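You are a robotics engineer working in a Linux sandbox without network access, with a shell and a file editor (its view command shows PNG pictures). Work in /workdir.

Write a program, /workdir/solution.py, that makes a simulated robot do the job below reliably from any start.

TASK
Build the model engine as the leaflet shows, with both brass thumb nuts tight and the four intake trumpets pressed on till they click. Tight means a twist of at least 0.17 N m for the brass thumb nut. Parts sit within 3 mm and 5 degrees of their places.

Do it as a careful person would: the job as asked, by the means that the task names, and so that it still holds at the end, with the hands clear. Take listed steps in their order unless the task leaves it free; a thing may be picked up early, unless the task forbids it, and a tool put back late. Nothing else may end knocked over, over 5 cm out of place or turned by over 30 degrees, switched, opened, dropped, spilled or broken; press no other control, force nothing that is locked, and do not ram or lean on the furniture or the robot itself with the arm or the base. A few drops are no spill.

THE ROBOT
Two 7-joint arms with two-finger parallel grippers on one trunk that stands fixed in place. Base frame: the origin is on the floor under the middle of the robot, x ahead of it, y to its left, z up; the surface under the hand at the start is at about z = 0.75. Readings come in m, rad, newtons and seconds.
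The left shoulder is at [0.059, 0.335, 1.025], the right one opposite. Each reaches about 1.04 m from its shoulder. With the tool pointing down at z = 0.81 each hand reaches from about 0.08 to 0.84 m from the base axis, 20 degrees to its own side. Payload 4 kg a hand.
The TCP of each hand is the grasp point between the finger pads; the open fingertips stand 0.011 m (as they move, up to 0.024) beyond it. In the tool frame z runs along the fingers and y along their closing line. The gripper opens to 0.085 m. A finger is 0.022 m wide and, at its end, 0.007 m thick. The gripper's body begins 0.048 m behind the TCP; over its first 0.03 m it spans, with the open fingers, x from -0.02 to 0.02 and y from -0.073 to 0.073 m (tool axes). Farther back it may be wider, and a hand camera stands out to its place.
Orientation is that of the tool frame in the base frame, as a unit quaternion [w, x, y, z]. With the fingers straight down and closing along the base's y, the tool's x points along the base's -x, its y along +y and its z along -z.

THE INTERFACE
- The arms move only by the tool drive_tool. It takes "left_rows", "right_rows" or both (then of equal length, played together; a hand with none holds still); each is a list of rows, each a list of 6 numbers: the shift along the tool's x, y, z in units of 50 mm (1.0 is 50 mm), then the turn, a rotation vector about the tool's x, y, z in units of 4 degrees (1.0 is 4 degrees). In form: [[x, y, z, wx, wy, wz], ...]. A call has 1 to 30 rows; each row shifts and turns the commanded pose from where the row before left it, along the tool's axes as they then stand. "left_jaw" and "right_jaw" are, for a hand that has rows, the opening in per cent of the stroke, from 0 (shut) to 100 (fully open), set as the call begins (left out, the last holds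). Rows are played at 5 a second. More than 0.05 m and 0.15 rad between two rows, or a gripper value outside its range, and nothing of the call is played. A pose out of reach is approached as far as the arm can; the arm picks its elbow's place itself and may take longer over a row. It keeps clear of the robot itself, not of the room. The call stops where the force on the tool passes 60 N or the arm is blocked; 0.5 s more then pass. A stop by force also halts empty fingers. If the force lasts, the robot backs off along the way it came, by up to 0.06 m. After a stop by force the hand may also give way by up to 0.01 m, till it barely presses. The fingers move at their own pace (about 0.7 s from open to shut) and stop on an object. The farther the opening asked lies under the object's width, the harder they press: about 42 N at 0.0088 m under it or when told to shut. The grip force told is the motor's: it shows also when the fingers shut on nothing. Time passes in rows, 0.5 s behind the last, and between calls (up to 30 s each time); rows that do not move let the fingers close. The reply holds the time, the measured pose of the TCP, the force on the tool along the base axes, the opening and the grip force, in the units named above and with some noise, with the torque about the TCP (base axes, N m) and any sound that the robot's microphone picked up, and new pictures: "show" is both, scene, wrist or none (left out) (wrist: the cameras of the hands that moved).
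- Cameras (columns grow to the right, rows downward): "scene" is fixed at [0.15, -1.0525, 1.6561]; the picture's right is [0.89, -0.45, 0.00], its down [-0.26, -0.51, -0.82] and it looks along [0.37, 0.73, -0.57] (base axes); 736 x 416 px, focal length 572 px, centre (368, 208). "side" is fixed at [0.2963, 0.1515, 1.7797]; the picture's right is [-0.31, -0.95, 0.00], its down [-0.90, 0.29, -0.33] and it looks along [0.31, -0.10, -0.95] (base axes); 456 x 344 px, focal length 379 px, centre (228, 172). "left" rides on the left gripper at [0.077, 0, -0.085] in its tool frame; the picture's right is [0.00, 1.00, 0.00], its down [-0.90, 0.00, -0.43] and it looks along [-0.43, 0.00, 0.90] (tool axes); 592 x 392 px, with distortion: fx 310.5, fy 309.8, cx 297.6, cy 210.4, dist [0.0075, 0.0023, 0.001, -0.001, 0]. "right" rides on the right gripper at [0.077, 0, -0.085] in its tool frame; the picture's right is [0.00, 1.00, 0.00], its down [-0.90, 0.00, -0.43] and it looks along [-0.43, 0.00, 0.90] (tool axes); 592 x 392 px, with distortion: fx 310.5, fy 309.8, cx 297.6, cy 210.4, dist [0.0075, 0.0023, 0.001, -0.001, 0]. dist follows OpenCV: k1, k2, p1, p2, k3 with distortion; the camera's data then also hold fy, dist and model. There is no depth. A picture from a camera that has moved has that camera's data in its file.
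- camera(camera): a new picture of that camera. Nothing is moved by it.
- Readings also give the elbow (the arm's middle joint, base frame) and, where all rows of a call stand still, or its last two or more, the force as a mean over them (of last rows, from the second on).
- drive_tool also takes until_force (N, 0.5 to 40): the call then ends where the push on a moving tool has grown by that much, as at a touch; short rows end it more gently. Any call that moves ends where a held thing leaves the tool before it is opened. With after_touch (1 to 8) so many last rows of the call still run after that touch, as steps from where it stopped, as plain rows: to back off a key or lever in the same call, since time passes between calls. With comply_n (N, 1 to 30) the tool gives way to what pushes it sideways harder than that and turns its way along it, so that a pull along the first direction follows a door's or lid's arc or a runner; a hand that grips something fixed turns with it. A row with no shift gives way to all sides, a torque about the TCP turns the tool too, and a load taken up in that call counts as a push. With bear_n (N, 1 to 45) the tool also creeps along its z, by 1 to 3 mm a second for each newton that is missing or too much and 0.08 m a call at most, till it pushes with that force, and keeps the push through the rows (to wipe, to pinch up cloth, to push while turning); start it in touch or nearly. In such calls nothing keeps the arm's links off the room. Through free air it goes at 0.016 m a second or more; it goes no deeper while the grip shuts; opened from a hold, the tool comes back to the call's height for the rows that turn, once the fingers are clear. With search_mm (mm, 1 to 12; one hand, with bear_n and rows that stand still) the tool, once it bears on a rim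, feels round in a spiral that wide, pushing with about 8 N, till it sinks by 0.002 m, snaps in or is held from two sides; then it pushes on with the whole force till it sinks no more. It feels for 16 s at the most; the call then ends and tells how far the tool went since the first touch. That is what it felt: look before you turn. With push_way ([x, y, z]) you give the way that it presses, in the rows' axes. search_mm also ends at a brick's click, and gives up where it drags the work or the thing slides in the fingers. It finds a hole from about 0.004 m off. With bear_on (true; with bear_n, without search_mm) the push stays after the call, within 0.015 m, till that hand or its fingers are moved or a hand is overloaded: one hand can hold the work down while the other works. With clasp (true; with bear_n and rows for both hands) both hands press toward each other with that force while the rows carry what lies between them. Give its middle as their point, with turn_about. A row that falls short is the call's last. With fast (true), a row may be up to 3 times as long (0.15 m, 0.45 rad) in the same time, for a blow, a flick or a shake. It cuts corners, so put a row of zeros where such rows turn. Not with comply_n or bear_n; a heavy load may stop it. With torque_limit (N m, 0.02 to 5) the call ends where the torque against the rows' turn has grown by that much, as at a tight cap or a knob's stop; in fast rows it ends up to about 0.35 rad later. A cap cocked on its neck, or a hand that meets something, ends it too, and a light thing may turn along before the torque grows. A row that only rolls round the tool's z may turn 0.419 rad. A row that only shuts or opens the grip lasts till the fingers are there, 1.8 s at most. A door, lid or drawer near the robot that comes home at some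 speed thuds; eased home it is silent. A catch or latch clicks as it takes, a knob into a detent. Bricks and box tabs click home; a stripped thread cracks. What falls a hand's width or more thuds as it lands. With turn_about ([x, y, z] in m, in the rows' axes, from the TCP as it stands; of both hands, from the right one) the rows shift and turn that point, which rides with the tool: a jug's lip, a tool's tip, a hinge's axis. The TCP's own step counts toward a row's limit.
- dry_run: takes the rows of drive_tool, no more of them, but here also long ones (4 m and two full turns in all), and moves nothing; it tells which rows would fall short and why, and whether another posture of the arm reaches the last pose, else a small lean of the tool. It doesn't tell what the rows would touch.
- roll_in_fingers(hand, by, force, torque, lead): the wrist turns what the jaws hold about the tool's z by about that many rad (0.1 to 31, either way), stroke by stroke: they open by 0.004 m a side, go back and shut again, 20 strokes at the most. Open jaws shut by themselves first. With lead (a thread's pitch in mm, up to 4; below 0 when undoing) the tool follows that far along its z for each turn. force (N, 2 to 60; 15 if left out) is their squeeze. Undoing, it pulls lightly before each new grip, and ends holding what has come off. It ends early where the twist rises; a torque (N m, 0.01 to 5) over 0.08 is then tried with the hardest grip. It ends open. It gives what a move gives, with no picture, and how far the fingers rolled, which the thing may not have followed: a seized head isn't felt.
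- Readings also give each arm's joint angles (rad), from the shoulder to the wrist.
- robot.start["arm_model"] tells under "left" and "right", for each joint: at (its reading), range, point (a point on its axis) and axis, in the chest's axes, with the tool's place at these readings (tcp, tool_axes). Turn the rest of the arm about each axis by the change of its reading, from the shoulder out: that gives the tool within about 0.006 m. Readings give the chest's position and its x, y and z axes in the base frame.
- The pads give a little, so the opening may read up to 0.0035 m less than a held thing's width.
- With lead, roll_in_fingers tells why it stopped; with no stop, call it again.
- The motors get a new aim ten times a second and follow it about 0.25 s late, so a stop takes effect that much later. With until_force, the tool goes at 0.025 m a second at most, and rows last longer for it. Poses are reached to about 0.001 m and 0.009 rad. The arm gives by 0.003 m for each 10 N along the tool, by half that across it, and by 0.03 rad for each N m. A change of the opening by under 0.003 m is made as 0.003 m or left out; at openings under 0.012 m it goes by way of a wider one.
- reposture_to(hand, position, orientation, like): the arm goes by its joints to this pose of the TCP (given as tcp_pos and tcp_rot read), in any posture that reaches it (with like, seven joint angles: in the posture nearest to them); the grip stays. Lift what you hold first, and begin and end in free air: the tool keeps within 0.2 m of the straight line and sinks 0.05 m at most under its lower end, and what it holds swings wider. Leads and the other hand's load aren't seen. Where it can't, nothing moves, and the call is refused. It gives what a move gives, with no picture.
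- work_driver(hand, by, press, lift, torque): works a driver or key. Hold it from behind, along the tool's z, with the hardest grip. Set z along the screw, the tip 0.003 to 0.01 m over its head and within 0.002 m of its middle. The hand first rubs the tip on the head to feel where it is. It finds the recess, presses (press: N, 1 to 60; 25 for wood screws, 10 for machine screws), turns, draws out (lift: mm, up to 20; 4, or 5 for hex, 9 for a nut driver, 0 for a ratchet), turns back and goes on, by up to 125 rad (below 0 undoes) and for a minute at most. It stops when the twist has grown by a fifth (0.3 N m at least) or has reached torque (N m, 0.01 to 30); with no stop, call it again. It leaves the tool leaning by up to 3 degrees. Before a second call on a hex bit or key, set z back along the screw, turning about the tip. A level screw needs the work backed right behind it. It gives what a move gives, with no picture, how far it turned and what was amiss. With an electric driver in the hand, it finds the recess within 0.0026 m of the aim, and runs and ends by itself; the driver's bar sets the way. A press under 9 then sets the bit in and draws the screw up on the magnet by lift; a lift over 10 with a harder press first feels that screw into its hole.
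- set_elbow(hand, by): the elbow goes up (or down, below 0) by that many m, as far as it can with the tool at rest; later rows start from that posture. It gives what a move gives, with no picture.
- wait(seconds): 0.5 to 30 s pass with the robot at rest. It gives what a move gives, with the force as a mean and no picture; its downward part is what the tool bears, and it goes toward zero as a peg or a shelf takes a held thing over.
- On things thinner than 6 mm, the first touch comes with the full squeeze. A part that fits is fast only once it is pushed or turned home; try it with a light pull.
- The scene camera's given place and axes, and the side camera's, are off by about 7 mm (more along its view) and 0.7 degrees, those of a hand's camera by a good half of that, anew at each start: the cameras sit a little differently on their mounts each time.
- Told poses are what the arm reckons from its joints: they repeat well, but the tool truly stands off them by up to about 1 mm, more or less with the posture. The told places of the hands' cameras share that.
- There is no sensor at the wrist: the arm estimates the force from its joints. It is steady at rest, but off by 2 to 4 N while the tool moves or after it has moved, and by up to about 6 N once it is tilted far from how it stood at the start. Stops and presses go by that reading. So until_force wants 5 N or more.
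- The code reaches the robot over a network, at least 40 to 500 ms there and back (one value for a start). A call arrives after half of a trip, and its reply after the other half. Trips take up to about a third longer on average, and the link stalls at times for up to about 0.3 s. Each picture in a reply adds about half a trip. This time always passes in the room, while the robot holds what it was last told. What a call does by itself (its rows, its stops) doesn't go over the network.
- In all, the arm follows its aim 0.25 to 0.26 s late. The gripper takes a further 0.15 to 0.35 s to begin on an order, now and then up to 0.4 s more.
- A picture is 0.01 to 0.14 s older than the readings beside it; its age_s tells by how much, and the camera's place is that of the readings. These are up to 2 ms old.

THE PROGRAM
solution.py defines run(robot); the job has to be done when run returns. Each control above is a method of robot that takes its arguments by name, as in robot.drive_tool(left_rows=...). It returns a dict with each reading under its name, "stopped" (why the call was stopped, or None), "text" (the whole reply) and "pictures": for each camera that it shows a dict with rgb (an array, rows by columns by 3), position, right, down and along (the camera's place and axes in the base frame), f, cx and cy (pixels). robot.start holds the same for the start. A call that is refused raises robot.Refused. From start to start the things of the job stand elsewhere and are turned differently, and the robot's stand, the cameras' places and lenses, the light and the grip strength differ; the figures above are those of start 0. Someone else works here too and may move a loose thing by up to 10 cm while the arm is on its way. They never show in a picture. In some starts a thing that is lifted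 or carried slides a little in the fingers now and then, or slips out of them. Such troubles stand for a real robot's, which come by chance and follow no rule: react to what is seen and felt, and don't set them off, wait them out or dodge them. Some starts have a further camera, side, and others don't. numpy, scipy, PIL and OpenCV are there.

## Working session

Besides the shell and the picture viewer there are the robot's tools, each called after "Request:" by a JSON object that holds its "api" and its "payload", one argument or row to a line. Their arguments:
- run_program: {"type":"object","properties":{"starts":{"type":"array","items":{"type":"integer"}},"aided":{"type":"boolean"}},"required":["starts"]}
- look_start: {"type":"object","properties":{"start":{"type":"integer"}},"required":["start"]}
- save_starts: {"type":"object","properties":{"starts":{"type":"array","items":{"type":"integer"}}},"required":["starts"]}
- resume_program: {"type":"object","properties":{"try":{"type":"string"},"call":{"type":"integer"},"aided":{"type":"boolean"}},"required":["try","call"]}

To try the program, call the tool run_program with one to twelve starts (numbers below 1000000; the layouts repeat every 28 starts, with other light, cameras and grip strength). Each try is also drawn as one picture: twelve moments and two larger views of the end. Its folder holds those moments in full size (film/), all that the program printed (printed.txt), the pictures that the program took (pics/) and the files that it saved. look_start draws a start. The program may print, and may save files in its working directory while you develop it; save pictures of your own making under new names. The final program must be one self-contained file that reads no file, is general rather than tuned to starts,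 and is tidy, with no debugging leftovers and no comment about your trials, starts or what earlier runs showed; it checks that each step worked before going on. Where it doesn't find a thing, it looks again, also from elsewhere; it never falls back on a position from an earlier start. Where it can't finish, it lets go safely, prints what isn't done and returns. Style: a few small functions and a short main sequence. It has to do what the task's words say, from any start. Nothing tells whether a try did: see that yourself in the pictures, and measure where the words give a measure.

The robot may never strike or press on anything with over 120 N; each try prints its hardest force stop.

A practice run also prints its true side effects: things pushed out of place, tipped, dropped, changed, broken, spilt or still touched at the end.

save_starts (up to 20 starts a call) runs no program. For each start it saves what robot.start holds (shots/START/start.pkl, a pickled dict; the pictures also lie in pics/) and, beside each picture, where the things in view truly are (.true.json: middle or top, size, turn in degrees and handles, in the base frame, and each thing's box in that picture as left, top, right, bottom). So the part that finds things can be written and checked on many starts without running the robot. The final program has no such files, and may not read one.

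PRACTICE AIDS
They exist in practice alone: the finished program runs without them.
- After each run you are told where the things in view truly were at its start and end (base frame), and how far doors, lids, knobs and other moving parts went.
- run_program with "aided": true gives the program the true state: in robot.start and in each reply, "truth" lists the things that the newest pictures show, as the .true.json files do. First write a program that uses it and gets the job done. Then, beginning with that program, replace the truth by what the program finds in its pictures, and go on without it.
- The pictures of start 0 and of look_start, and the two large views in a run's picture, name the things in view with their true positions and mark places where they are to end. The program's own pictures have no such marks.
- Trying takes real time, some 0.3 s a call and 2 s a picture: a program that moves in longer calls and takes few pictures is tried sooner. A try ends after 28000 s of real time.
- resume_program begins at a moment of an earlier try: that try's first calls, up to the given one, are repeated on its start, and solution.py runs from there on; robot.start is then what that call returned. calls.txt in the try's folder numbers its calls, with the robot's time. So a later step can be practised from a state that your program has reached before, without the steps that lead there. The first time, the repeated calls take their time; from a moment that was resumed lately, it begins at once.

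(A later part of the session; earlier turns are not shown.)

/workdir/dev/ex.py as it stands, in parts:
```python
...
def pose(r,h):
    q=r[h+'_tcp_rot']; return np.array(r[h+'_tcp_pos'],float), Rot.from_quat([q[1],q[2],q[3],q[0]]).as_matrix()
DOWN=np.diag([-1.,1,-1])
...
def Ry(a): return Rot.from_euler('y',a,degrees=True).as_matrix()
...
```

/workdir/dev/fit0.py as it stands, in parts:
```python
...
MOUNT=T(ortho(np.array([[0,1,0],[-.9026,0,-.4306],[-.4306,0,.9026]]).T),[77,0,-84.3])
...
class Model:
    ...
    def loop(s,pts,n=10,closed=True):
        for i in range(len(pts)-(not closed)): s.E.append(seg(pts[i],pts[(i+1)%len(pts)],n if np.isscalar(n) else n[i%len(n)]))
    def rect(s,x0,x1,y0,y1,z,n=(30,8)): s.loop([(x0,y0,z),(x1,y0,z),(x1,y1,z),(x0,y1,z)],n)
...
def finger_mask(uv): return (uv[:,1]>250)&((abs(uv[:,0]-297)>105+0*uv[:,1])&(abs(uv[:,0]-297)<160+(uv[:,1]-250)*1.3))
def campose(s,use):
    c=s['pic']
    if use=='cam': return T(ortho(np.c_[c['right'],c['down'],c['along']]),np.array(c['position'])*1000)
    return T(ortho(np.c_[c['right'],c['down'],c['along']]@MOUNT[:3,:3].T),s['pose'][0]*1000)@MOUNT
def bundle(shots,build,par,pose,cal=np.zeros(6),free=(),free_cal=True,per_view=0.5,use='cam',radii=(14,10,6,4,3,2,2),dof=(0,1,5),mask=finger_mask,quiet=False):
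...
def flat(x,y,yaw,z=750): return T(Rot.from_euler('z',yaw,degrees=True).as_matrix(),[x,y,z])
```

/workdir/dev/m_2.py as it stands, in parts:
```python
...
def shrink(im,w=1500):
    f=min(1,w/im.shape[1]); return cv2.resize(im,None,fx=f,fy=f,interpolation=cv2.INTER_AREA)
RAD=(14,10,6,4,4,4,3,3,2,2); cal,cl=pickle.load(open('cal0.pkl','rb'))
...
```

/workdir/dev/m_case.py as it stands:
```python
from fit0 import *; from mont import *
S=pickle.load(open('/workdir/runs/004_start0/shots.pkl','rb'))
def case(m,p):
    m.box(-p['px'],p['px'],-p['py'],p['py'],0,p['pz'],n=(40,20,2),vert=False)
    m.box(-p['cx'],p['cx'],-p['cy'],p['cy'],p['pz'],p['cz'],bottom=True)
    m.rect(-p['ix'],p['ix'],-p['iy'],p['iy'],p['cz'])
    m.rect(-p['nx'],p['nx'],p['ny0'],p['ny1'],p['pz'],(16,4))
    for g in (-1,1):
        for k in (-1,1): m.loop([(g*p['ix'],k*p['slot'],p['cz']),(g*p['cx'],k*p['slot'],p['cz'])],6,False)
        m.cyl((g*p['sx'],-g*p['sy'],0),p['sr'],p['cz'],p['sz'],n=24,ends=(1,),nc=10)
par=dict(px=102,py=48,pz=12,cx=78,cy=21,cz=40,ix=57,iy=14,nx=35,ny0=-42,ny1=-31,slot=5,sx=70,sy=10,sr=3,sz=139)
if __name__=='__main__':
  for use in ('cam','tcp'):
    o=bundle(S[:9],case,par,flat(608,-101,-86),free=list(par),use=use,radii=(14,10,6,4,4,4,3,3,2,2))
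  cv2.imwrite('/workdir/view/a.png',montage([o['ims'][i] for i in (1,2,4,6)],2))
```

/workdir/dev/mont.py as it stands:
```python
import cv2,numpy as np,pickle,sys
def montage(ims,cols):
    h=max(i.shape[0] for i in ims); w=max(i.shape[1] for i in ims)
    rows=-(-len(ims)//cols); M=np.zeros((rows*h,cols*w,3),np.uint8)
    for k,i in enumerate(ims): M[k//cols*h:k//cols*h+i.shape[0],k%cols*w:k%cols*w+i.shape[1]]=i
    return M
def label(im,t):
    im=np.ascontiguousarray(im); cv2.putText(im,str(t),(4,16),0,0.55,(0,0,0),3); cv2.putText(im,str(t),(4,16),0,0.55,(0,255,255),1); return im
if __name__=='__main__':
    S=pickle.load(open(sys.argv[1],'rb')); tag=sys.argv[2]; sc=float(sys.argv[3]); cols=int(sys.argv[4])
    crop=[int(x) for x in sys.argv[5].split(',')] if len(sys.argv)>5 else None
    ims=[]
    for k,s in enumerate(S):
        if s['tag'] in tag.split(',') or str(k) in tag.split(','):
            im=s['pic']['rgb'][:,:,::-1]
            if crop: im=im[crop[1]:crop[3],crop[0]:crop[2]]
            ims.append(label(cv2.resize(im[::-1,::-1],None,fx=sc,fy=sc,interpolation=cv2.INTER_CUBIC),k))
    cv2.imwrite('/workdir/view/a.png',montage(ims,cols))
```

View /workdir/view/a.png

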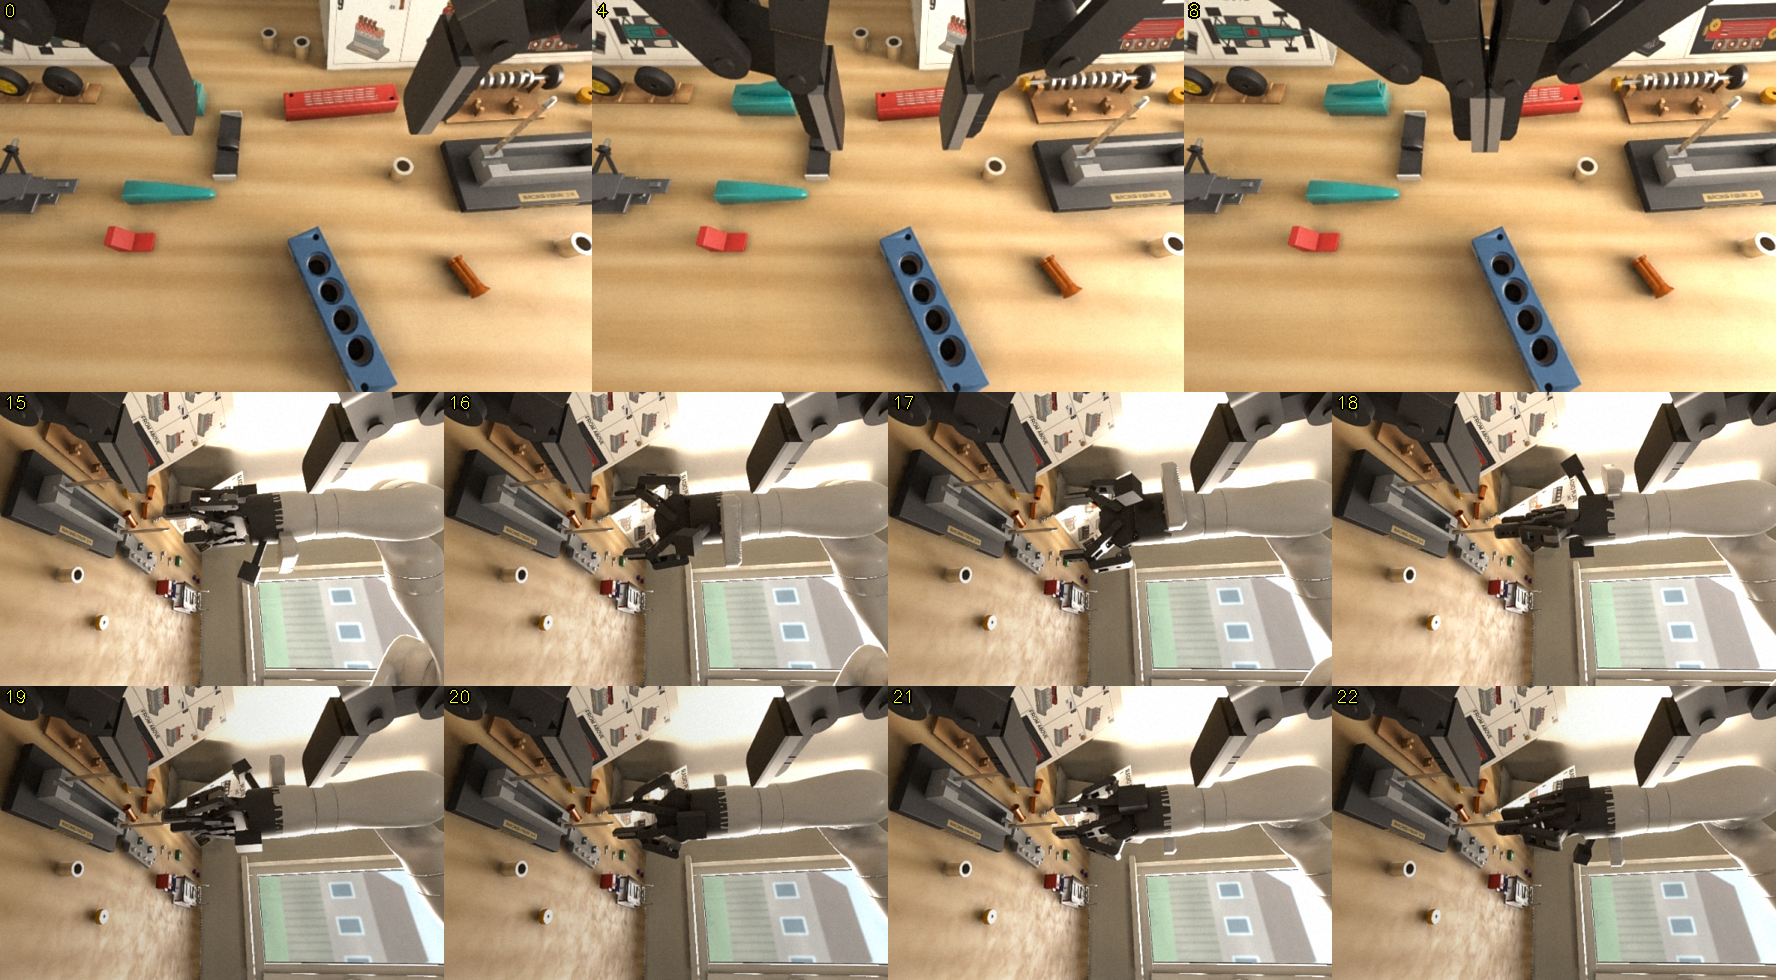

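```bash
cd /workdir/dev; cat > m_3.py <<'E'
from m_case import *
from m_2 import shrink,RAD
def case2(m,p):
    case(m,p); m.rect(-p['px'],p['px'],-p['py'],p['py'],0,(40,20))
par.update(pz=14,cz=42,ix=56,iy=15,nx=35,ny0=-43,ny1=-33,slot=4.2,sx=68)
o=bundle(S[:11],case2,par,flat(607,-101,-86.4),np.array([-1,1.5,6,0,0,0.]),free=[k for k in par if k not in('px','cx')],radii=RAD[2:]+(2,2),dof=(0,1,2,5),mask=lambda uv:finger_mask(uv)); cal=o['cal']
print(np.round(o['V'][:,:3],2))
F=pickle.load(open('/workdir/runs/005_start0/shots.pkl','rb'))
def ext(w): return 11+np.sqrt(57.5**2-(37-(85-w)/2)**2)-44
ims=[]
for k in (1,3,5,7):
    s=F[k]; w=s['w']*1000
    def fing(m,p):
        for g in (-1,1):
            y=g*p['h']; z=p['z']; Y=g*(p['h']+p['t'])
            m.loop([(p['x0'],y,z-35),(p['x0'],y,z-5)],15,False)
            m.loop([(p['x1'],y,z-35),(p['x1'],y,z-1)],15,False)
            m.loop([(p['x1'],Y,z-30),(p['x1'],Y,z-1)],15,False)
            m.loop([(p['x0']+4,y,z),(p['x1']-1,y,z)],10,False)
            m.loop([(p['x1'],y+g,z),(p['x1'],Y-g,z)],5,False)
    fp=dict(h=w/2,z=ext(w),t=4,x0=-11,x1=11); print(w,fp)
    tool=campose(s,'cam')@np.linalg.inv(MOUNT)
    q=bundle([s],fing,fp,tool,cal,free=list(fp),free_cal=False,per_view=1e-3,dof=(1,5),mask=lambda uv:uv[:,0]<0,radii=(6,4,4,3,2,2))
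    print(np.round((np.linalg.inv(tool)@q['pose'])[:3],3)[1]); ims.append(q['ims'][0])
cv2.imwrite('/workdir/view/a.png',shrink(montage(ims,2),1700))
E
python3 m_3.py
```

```text
med res 0.135 n 4989 pose [ 607.   -100.96  751.93] [-86.37   0.     0.  ]
cal [-0.99  1.92  4.68] [-0.175  0.219  0.081] view sd [0.09 0.13 0.11]
{'py': ((47.88), (0.06)), 'pz': ((13.72), (0.15)), 'cy': ((21.08), (0.05)), 'cz': ((41.76), (0.16)), 'ix': ((55.97), (0.12)), 'iy': ((14.98), (0.05)), 'nx': ((35.19), (0.13)), 'ny0': ((-43.07), (0.1)), 'ny1': ((-32.9), (0.1)), 'slot': ((4.2), (0.11)), 'sx': ((68.14), (0.09)), 'sy': ((10.01), (0.06)), 'sr': ((2.97), (0.03)), 'sz': ((135.96), (0.32))}
[[-0.05 -0.17  0.02]
 [-0.05  0.09 -0.03]
 [-0.18  0.25  0.02]
 [-0.   -0.02  0.22]
 [-0.07 -0.13 -0.02]
 [-0.05  0.12  0.01]
 [ 0.12  0.1   0.12]
 [ 0.15 -0.15  0.07]
 [-0.01 -0.12 -0.  ]
 [ 0.12 -0.03 -0.13]
 [ 0.02  0.06 -0.24]]
85.3 {'h': 42.65, 'z': np.float64(10.88766911103847), 't': 4, 'x0': -11, 'x1': 11}
med res 0.082 n 113 pose [ 499.81 -210.44 1014.51] [-1.7994e+02  1.0000e-02  1.7994e+02]
cal [-0.99  1.92  4.68] [-0.175  0.219  0.081] view sd [0. 0. 0.]
{'h': ((42.8), (5.87)), 'z': ((11.13), (12.63)), 't': ((1.58), (0.27)), 'x0': ((-10.87), (11.55)), 'x1': ((11.15), (8.53))}
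[-0.001  1.    -0.     0.174]
64.5 {'h': 32.25, 'z': np.float64(17.898796645893306), 't': 4, 'x0': -11, 'x1': 11}
med res 0.111 n 116 pose [ 499.8  -210.44 1014.5 ] [179.95  -0.   179.94]
cal [-0.99  1.92  4.68] [-0.175  0.219  0.081] view sd [0. 0. 0.]
{'h': ((32.25), (4.37)), 'z': ((18.24), (13.43)), 't': ((1.53), (0.27)), 'x0': ((-10.87), (11.4)), 'x1': ((11.24), (8.4))}
[0.001 1.    0.    0.166]
42.1 {'h': 21.05, 'z': np.float64(22.35745207286911), 't': 4, 'x0': -11, 'x1': 11}
med res 0.111 n 120 pose [ 499.8  -210.45 1014.5 ] [-179.9     0.    179.94]
cal [-0.99  1.92  4.68] [-0.175  0.219  0.081] view sd [0. 0. 0.]
{'h': ((21.26), (2.86)), 'z': ((22.29), (13.89)), 't': ((1.63), (0.26)), 'x0': ((-11.03), (11.35)), 'x1': ((10.88), (8.39))}
[-0.002  1.     0.     0.165]
21.3 {'h': 10.65, 'z': np.float64(24.268905175496414), 't': 4, 'x0': -11, 'x1': 11}
med res 0.128 n 92 pose [ 499.8  -210.46 1014.5 ] [179.99  -0.   179.94]
cal [-0.99  1.92  4.68] [-0.175  0.219  0.081] view sd [0. 0. 0.]
{'h': ((10.68), (1.44)), 'z': ((24.11), (14.12)), 't': ((4.34), (0.88)), 'x0': ((-11.09), (11.35)), 'x1': ((10.88), (8.39))}
[0.    1.    0.    0.145]
```

View /workdir/view/a.png

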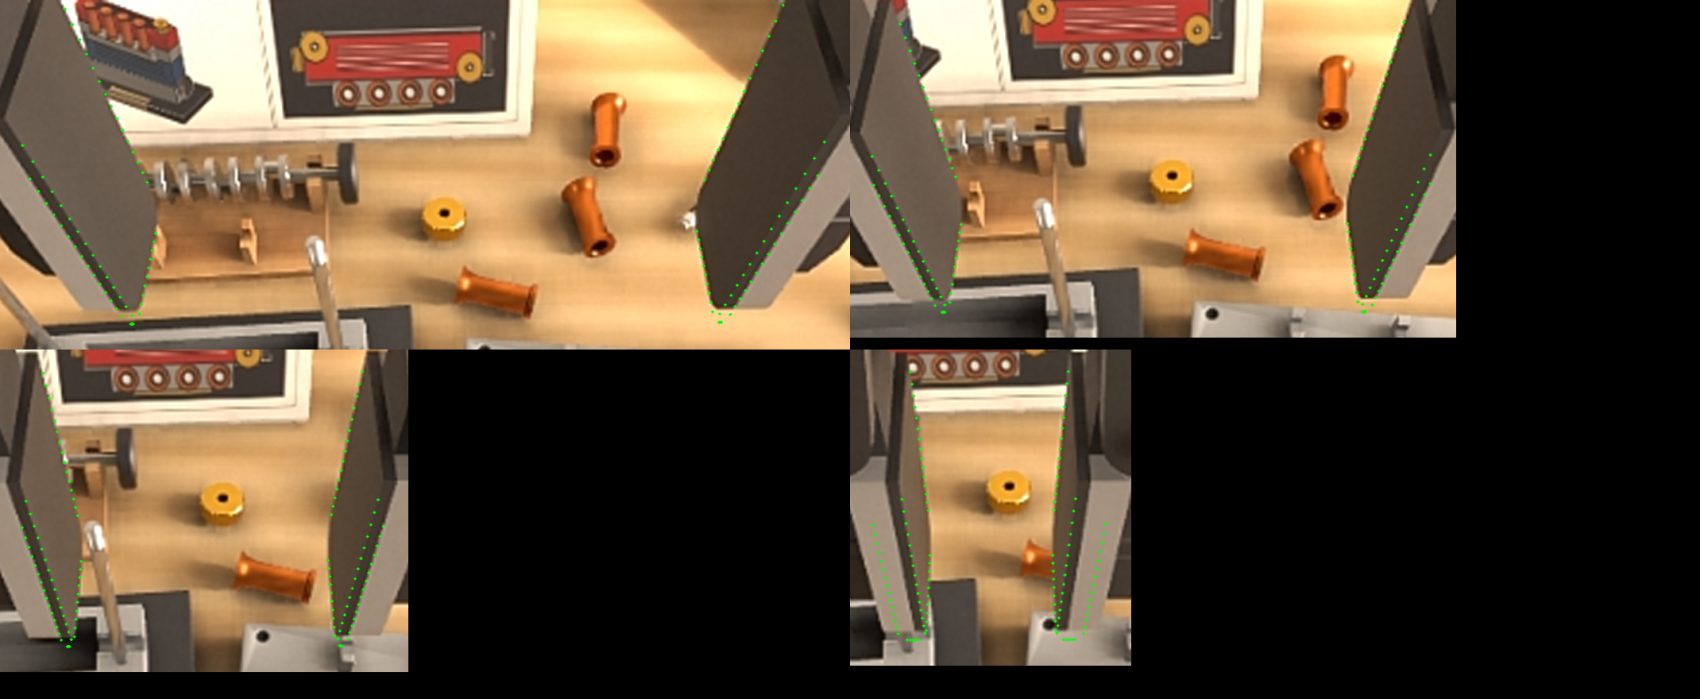

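```bash
cd /workdir; cat > solution.py <<'E'
import sys; sys.path.insert(0,'/workdir/dev')
from ex import *
def rows(last,h,p,R,n):
    p0,R0=pose(last,h); rv=Rot.from_matrix(R0.T@R).as_rotvec()
    return [[float(x) for x in list((R0@Rot.from_rotvec(rv*i/n).as_matrix()).T@(np.array(p)-p0)/n/0.05)+list(np.degrees(rv/n)/4)] for i in range(n)]
def run(robot):
    last=robot.start; shots=[]
    for x,y,z,tilt,jaw in ((.43,.36,.97,0,100),(.43,.10,.97,0,20),(.56,.10,.965,0,100),(.68,.10,.96,12,55),(.68,.36,.96,12,100),(.56,.36,.965,0,20)):
        R=Ry(-tilt)@DOWN
        last=robot.drive_tool(left_rows=rows(last,'left',[x,y,z],R,8),right_rows=rows(last,'right',[x,y-.46,z],R,8),left_jaw=jaw,right_jaw=jaw,show='wrist')
        for h in ('left','right'):
            shots.append(dict(hand=h,pic=last['pictures'][h],pose=pose(last,h),w=last[h+'_gripper_width'],truth=last.get('truth'),q=last[h+'_joint angles']))
        if last['stopped']: print(last['stopped'])
    pickle.dump(dict(shots=shots,truth=robot.start['truth']),open('survey.pkl','wb'))
E
```

```text
(no output)
```

Request:
{"api": "run_program", "payload": {
  "starts": [0],
  "aided": true
}}

```text
start 0: the program ran to its end; ended at 14 s after 6 calls; force stops 0; side effects: none; picture: runs/006_start0/film.png
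truly, at the start (base frame, m): engine crankcase middle [0.608, -0.101, 0.82], turned -86.0 degrees; crankshaft middle [0.742, -0.079, 0.775], turned -87.0 degrees; cylinder block middle [0.449, 0.158, 0.77], turned -156.0 degrees; cylinder liner middle [0.835, 0.236, 0.764], turned 45.0 degrees; cylinder liner middle [0.816, 0.186, 0.764], turned 139.0 degrees; cylinder liner middle [0.605, 0.067, 0.764], turned -81.0 degrees; cylinder liner middle [0.51, -0.11, 0.764], turned -155.0 degrees; cylinder head middle [0.604, -0.304, 0.767], turned -95.0 degrees; camshaft middle [0.755, -0.395, 0.757], turned -49.0 degrees; cam cover middle [0.715, 0.133, 0.762], turned -84.0 degrees; brass thumb nut middle [0.726, -0.218, 0.757], turned -43.0 degrees; brass thumb nut middle [0.45, -0.212, 0.757], turned 15.0 degrees; intake trumpet middle [0.48, 0.012, 0.76], turned -62.0 degrees; intake trumpet middle [0.727, -0.303, 0.76], turned 102.0 degrees; intake trumpet middle [0.673, -0.247, 0.76], turned 165.0 degrees; intake trumpet middle [0.796, -0.32, 0.76], turned 82.0 degrees
truly, at the end (base frame, m): engine crankcase middle [0.608, -0.101, 0.82], turned -86.0 degrees; crankshaft middle [0.742, -0.079, 0.775], turned -87.0 degrees; cylinder block middle [0.449, 0.158, 0.77], turned -156.0 degrees; cylinder liner middle [0.835, 0.236, 0.764], turned 45.0 degrees; cylinder liner middle [0.816, 0.186, 0.764], turned 139.0 degrees; cylinder liner middle [0.605, 0.067, 0.764], turned -81.0 degrees; cylinder liner middle [0.51, -0.11, 0.764], turned -155.0 degrees; cylinder head middle [0.604, -0.304, 0.767], turned -95.0 degrees; camshaft middle [0.755, -0.395, 0.757], turned -49.0 degrees; cam cover middle [0.715, 0.133, 0.762], turned -84.0 degrees; brass thumb nut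 middle [0.726, -0.218, 0.757], turned -43.0 degrees; brass thumb nut middle [0.45, -0.212, 0.757], turned 15.0 degrees; intake trumpet middle [0.48, 0.012, 0.76], turned -62.0 degrees; intake trumpet middle [0.727, -0.303, 0.76], turned 102.0 degrees; intake trumpet middle [0.673, -0.247, 0.76], turned 165.0 degrees; intake trumpet middle [0.796, -0.32, 0.76], turned 82.0 degrees
```

```bash
cd /workdir; python3 - <<'E'
import pickle,sys,cv2,glob; sys.path.insert(0,'dev')
from mont import *
D=pickle.load(open(sorted(glob.glob('runs/*/survey.pkl'))[-1],'rb'))['shots']
o=[8,6,9,7,10,4,11,5,0,2,1,3]
cv2.imwrite('view/a.png',montage([cv2.resize(D[k]['pic']['rgb'][::-1,::-1,::-1],None,fx=.65,fy=.65,interpolation=cv2.INTER_AREA) for k in o],4))
for s in D: print(s['hand'],s['w'],s['q'],s['pic']['age_s'])
E
```

```text
left 0.0853 [-0.716, 0.339, -0.822, 1.829, 0.276, 1.091, 2.932] 0.04
right 0.0853 [-0.044, 0.536, -0.922, 1.627, 0.45, 1.208, 2.166] 0.036
left 0.0173 [0.019, 0.496, -0.805, 1.634, 0.382, 1.18, 2.229] 0.029
right 0.0173 [-0.84, 0.401, -1.019, 1.831, 0.374, 1.115, 2.836] 0.024
left 0.0853 [0.075, 0.745, -0.728, 1.201, 0.478, 1.365, 2.386] 0.041
right 0.0853 [-0.543, 0.681, -0.874, 1.401, 0.525, 1.306, 2.78] 0.037
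left 0.0473 [0.124, 0.853, -0.653, 0.991, 0.616, 1.262, 2.447] 0.02
right 0.0473 [-0.443, 0.799, -0.822, 1.194, 0.635, 1.178, 2.798] 0.015
left 0.0853 [-0.414, 0.764, -0.728, 1.206, 0.552, 1.134, 2.843] 0.022
right 0.0853 [0.106, 0.873, -0.721, 0.984, 0.682, 1.288, 2.416] 0.017
left 0.0173 [-0.499, 0.639, -0.77, 1.414, 0.452, 1.267, 2.84] 0.024
right 0.0173 [0.028, 0.763, -0.826, 1.22, 0.545, 1.367, 2.335] 0.02
```

View /workdir/view/a.png

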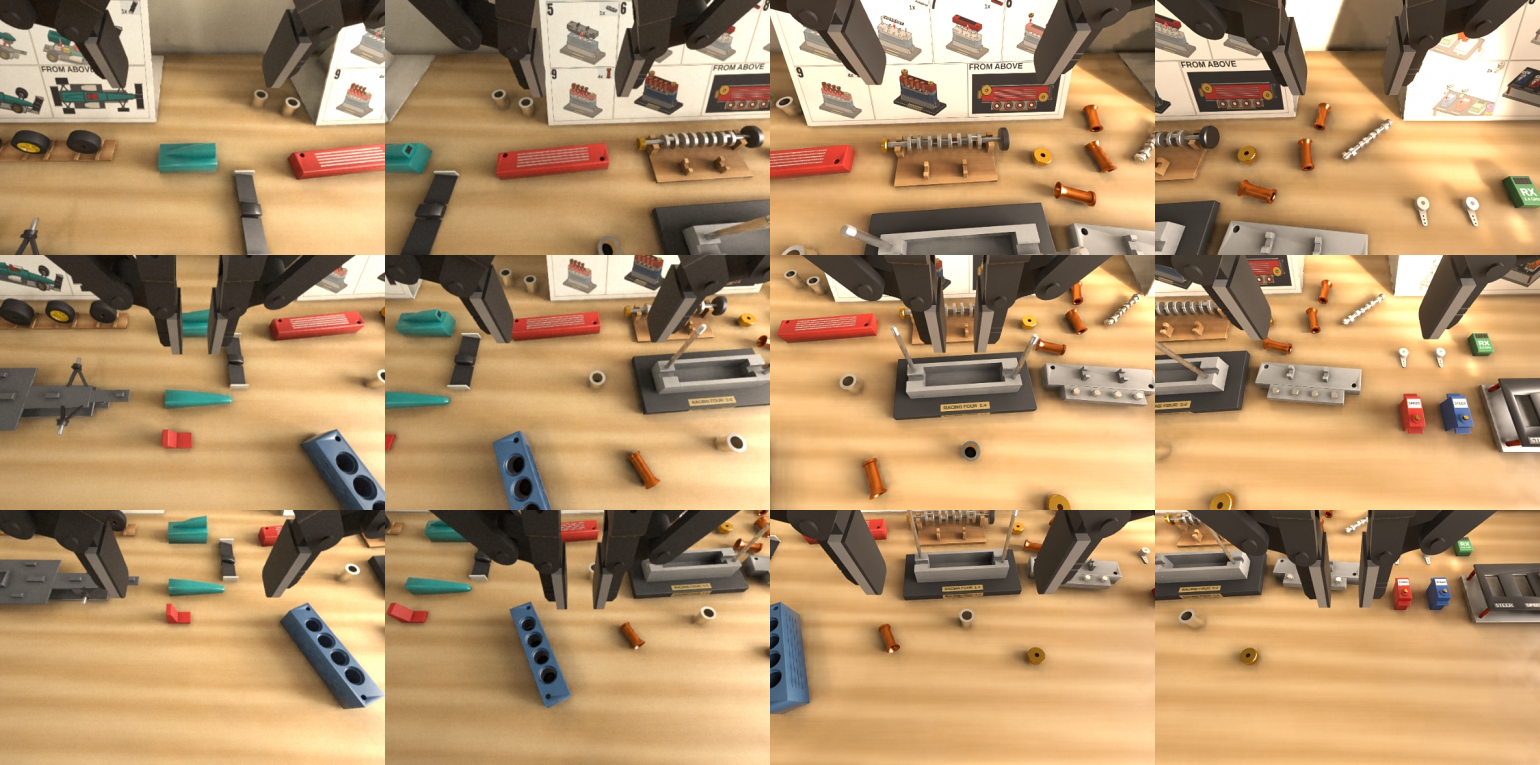

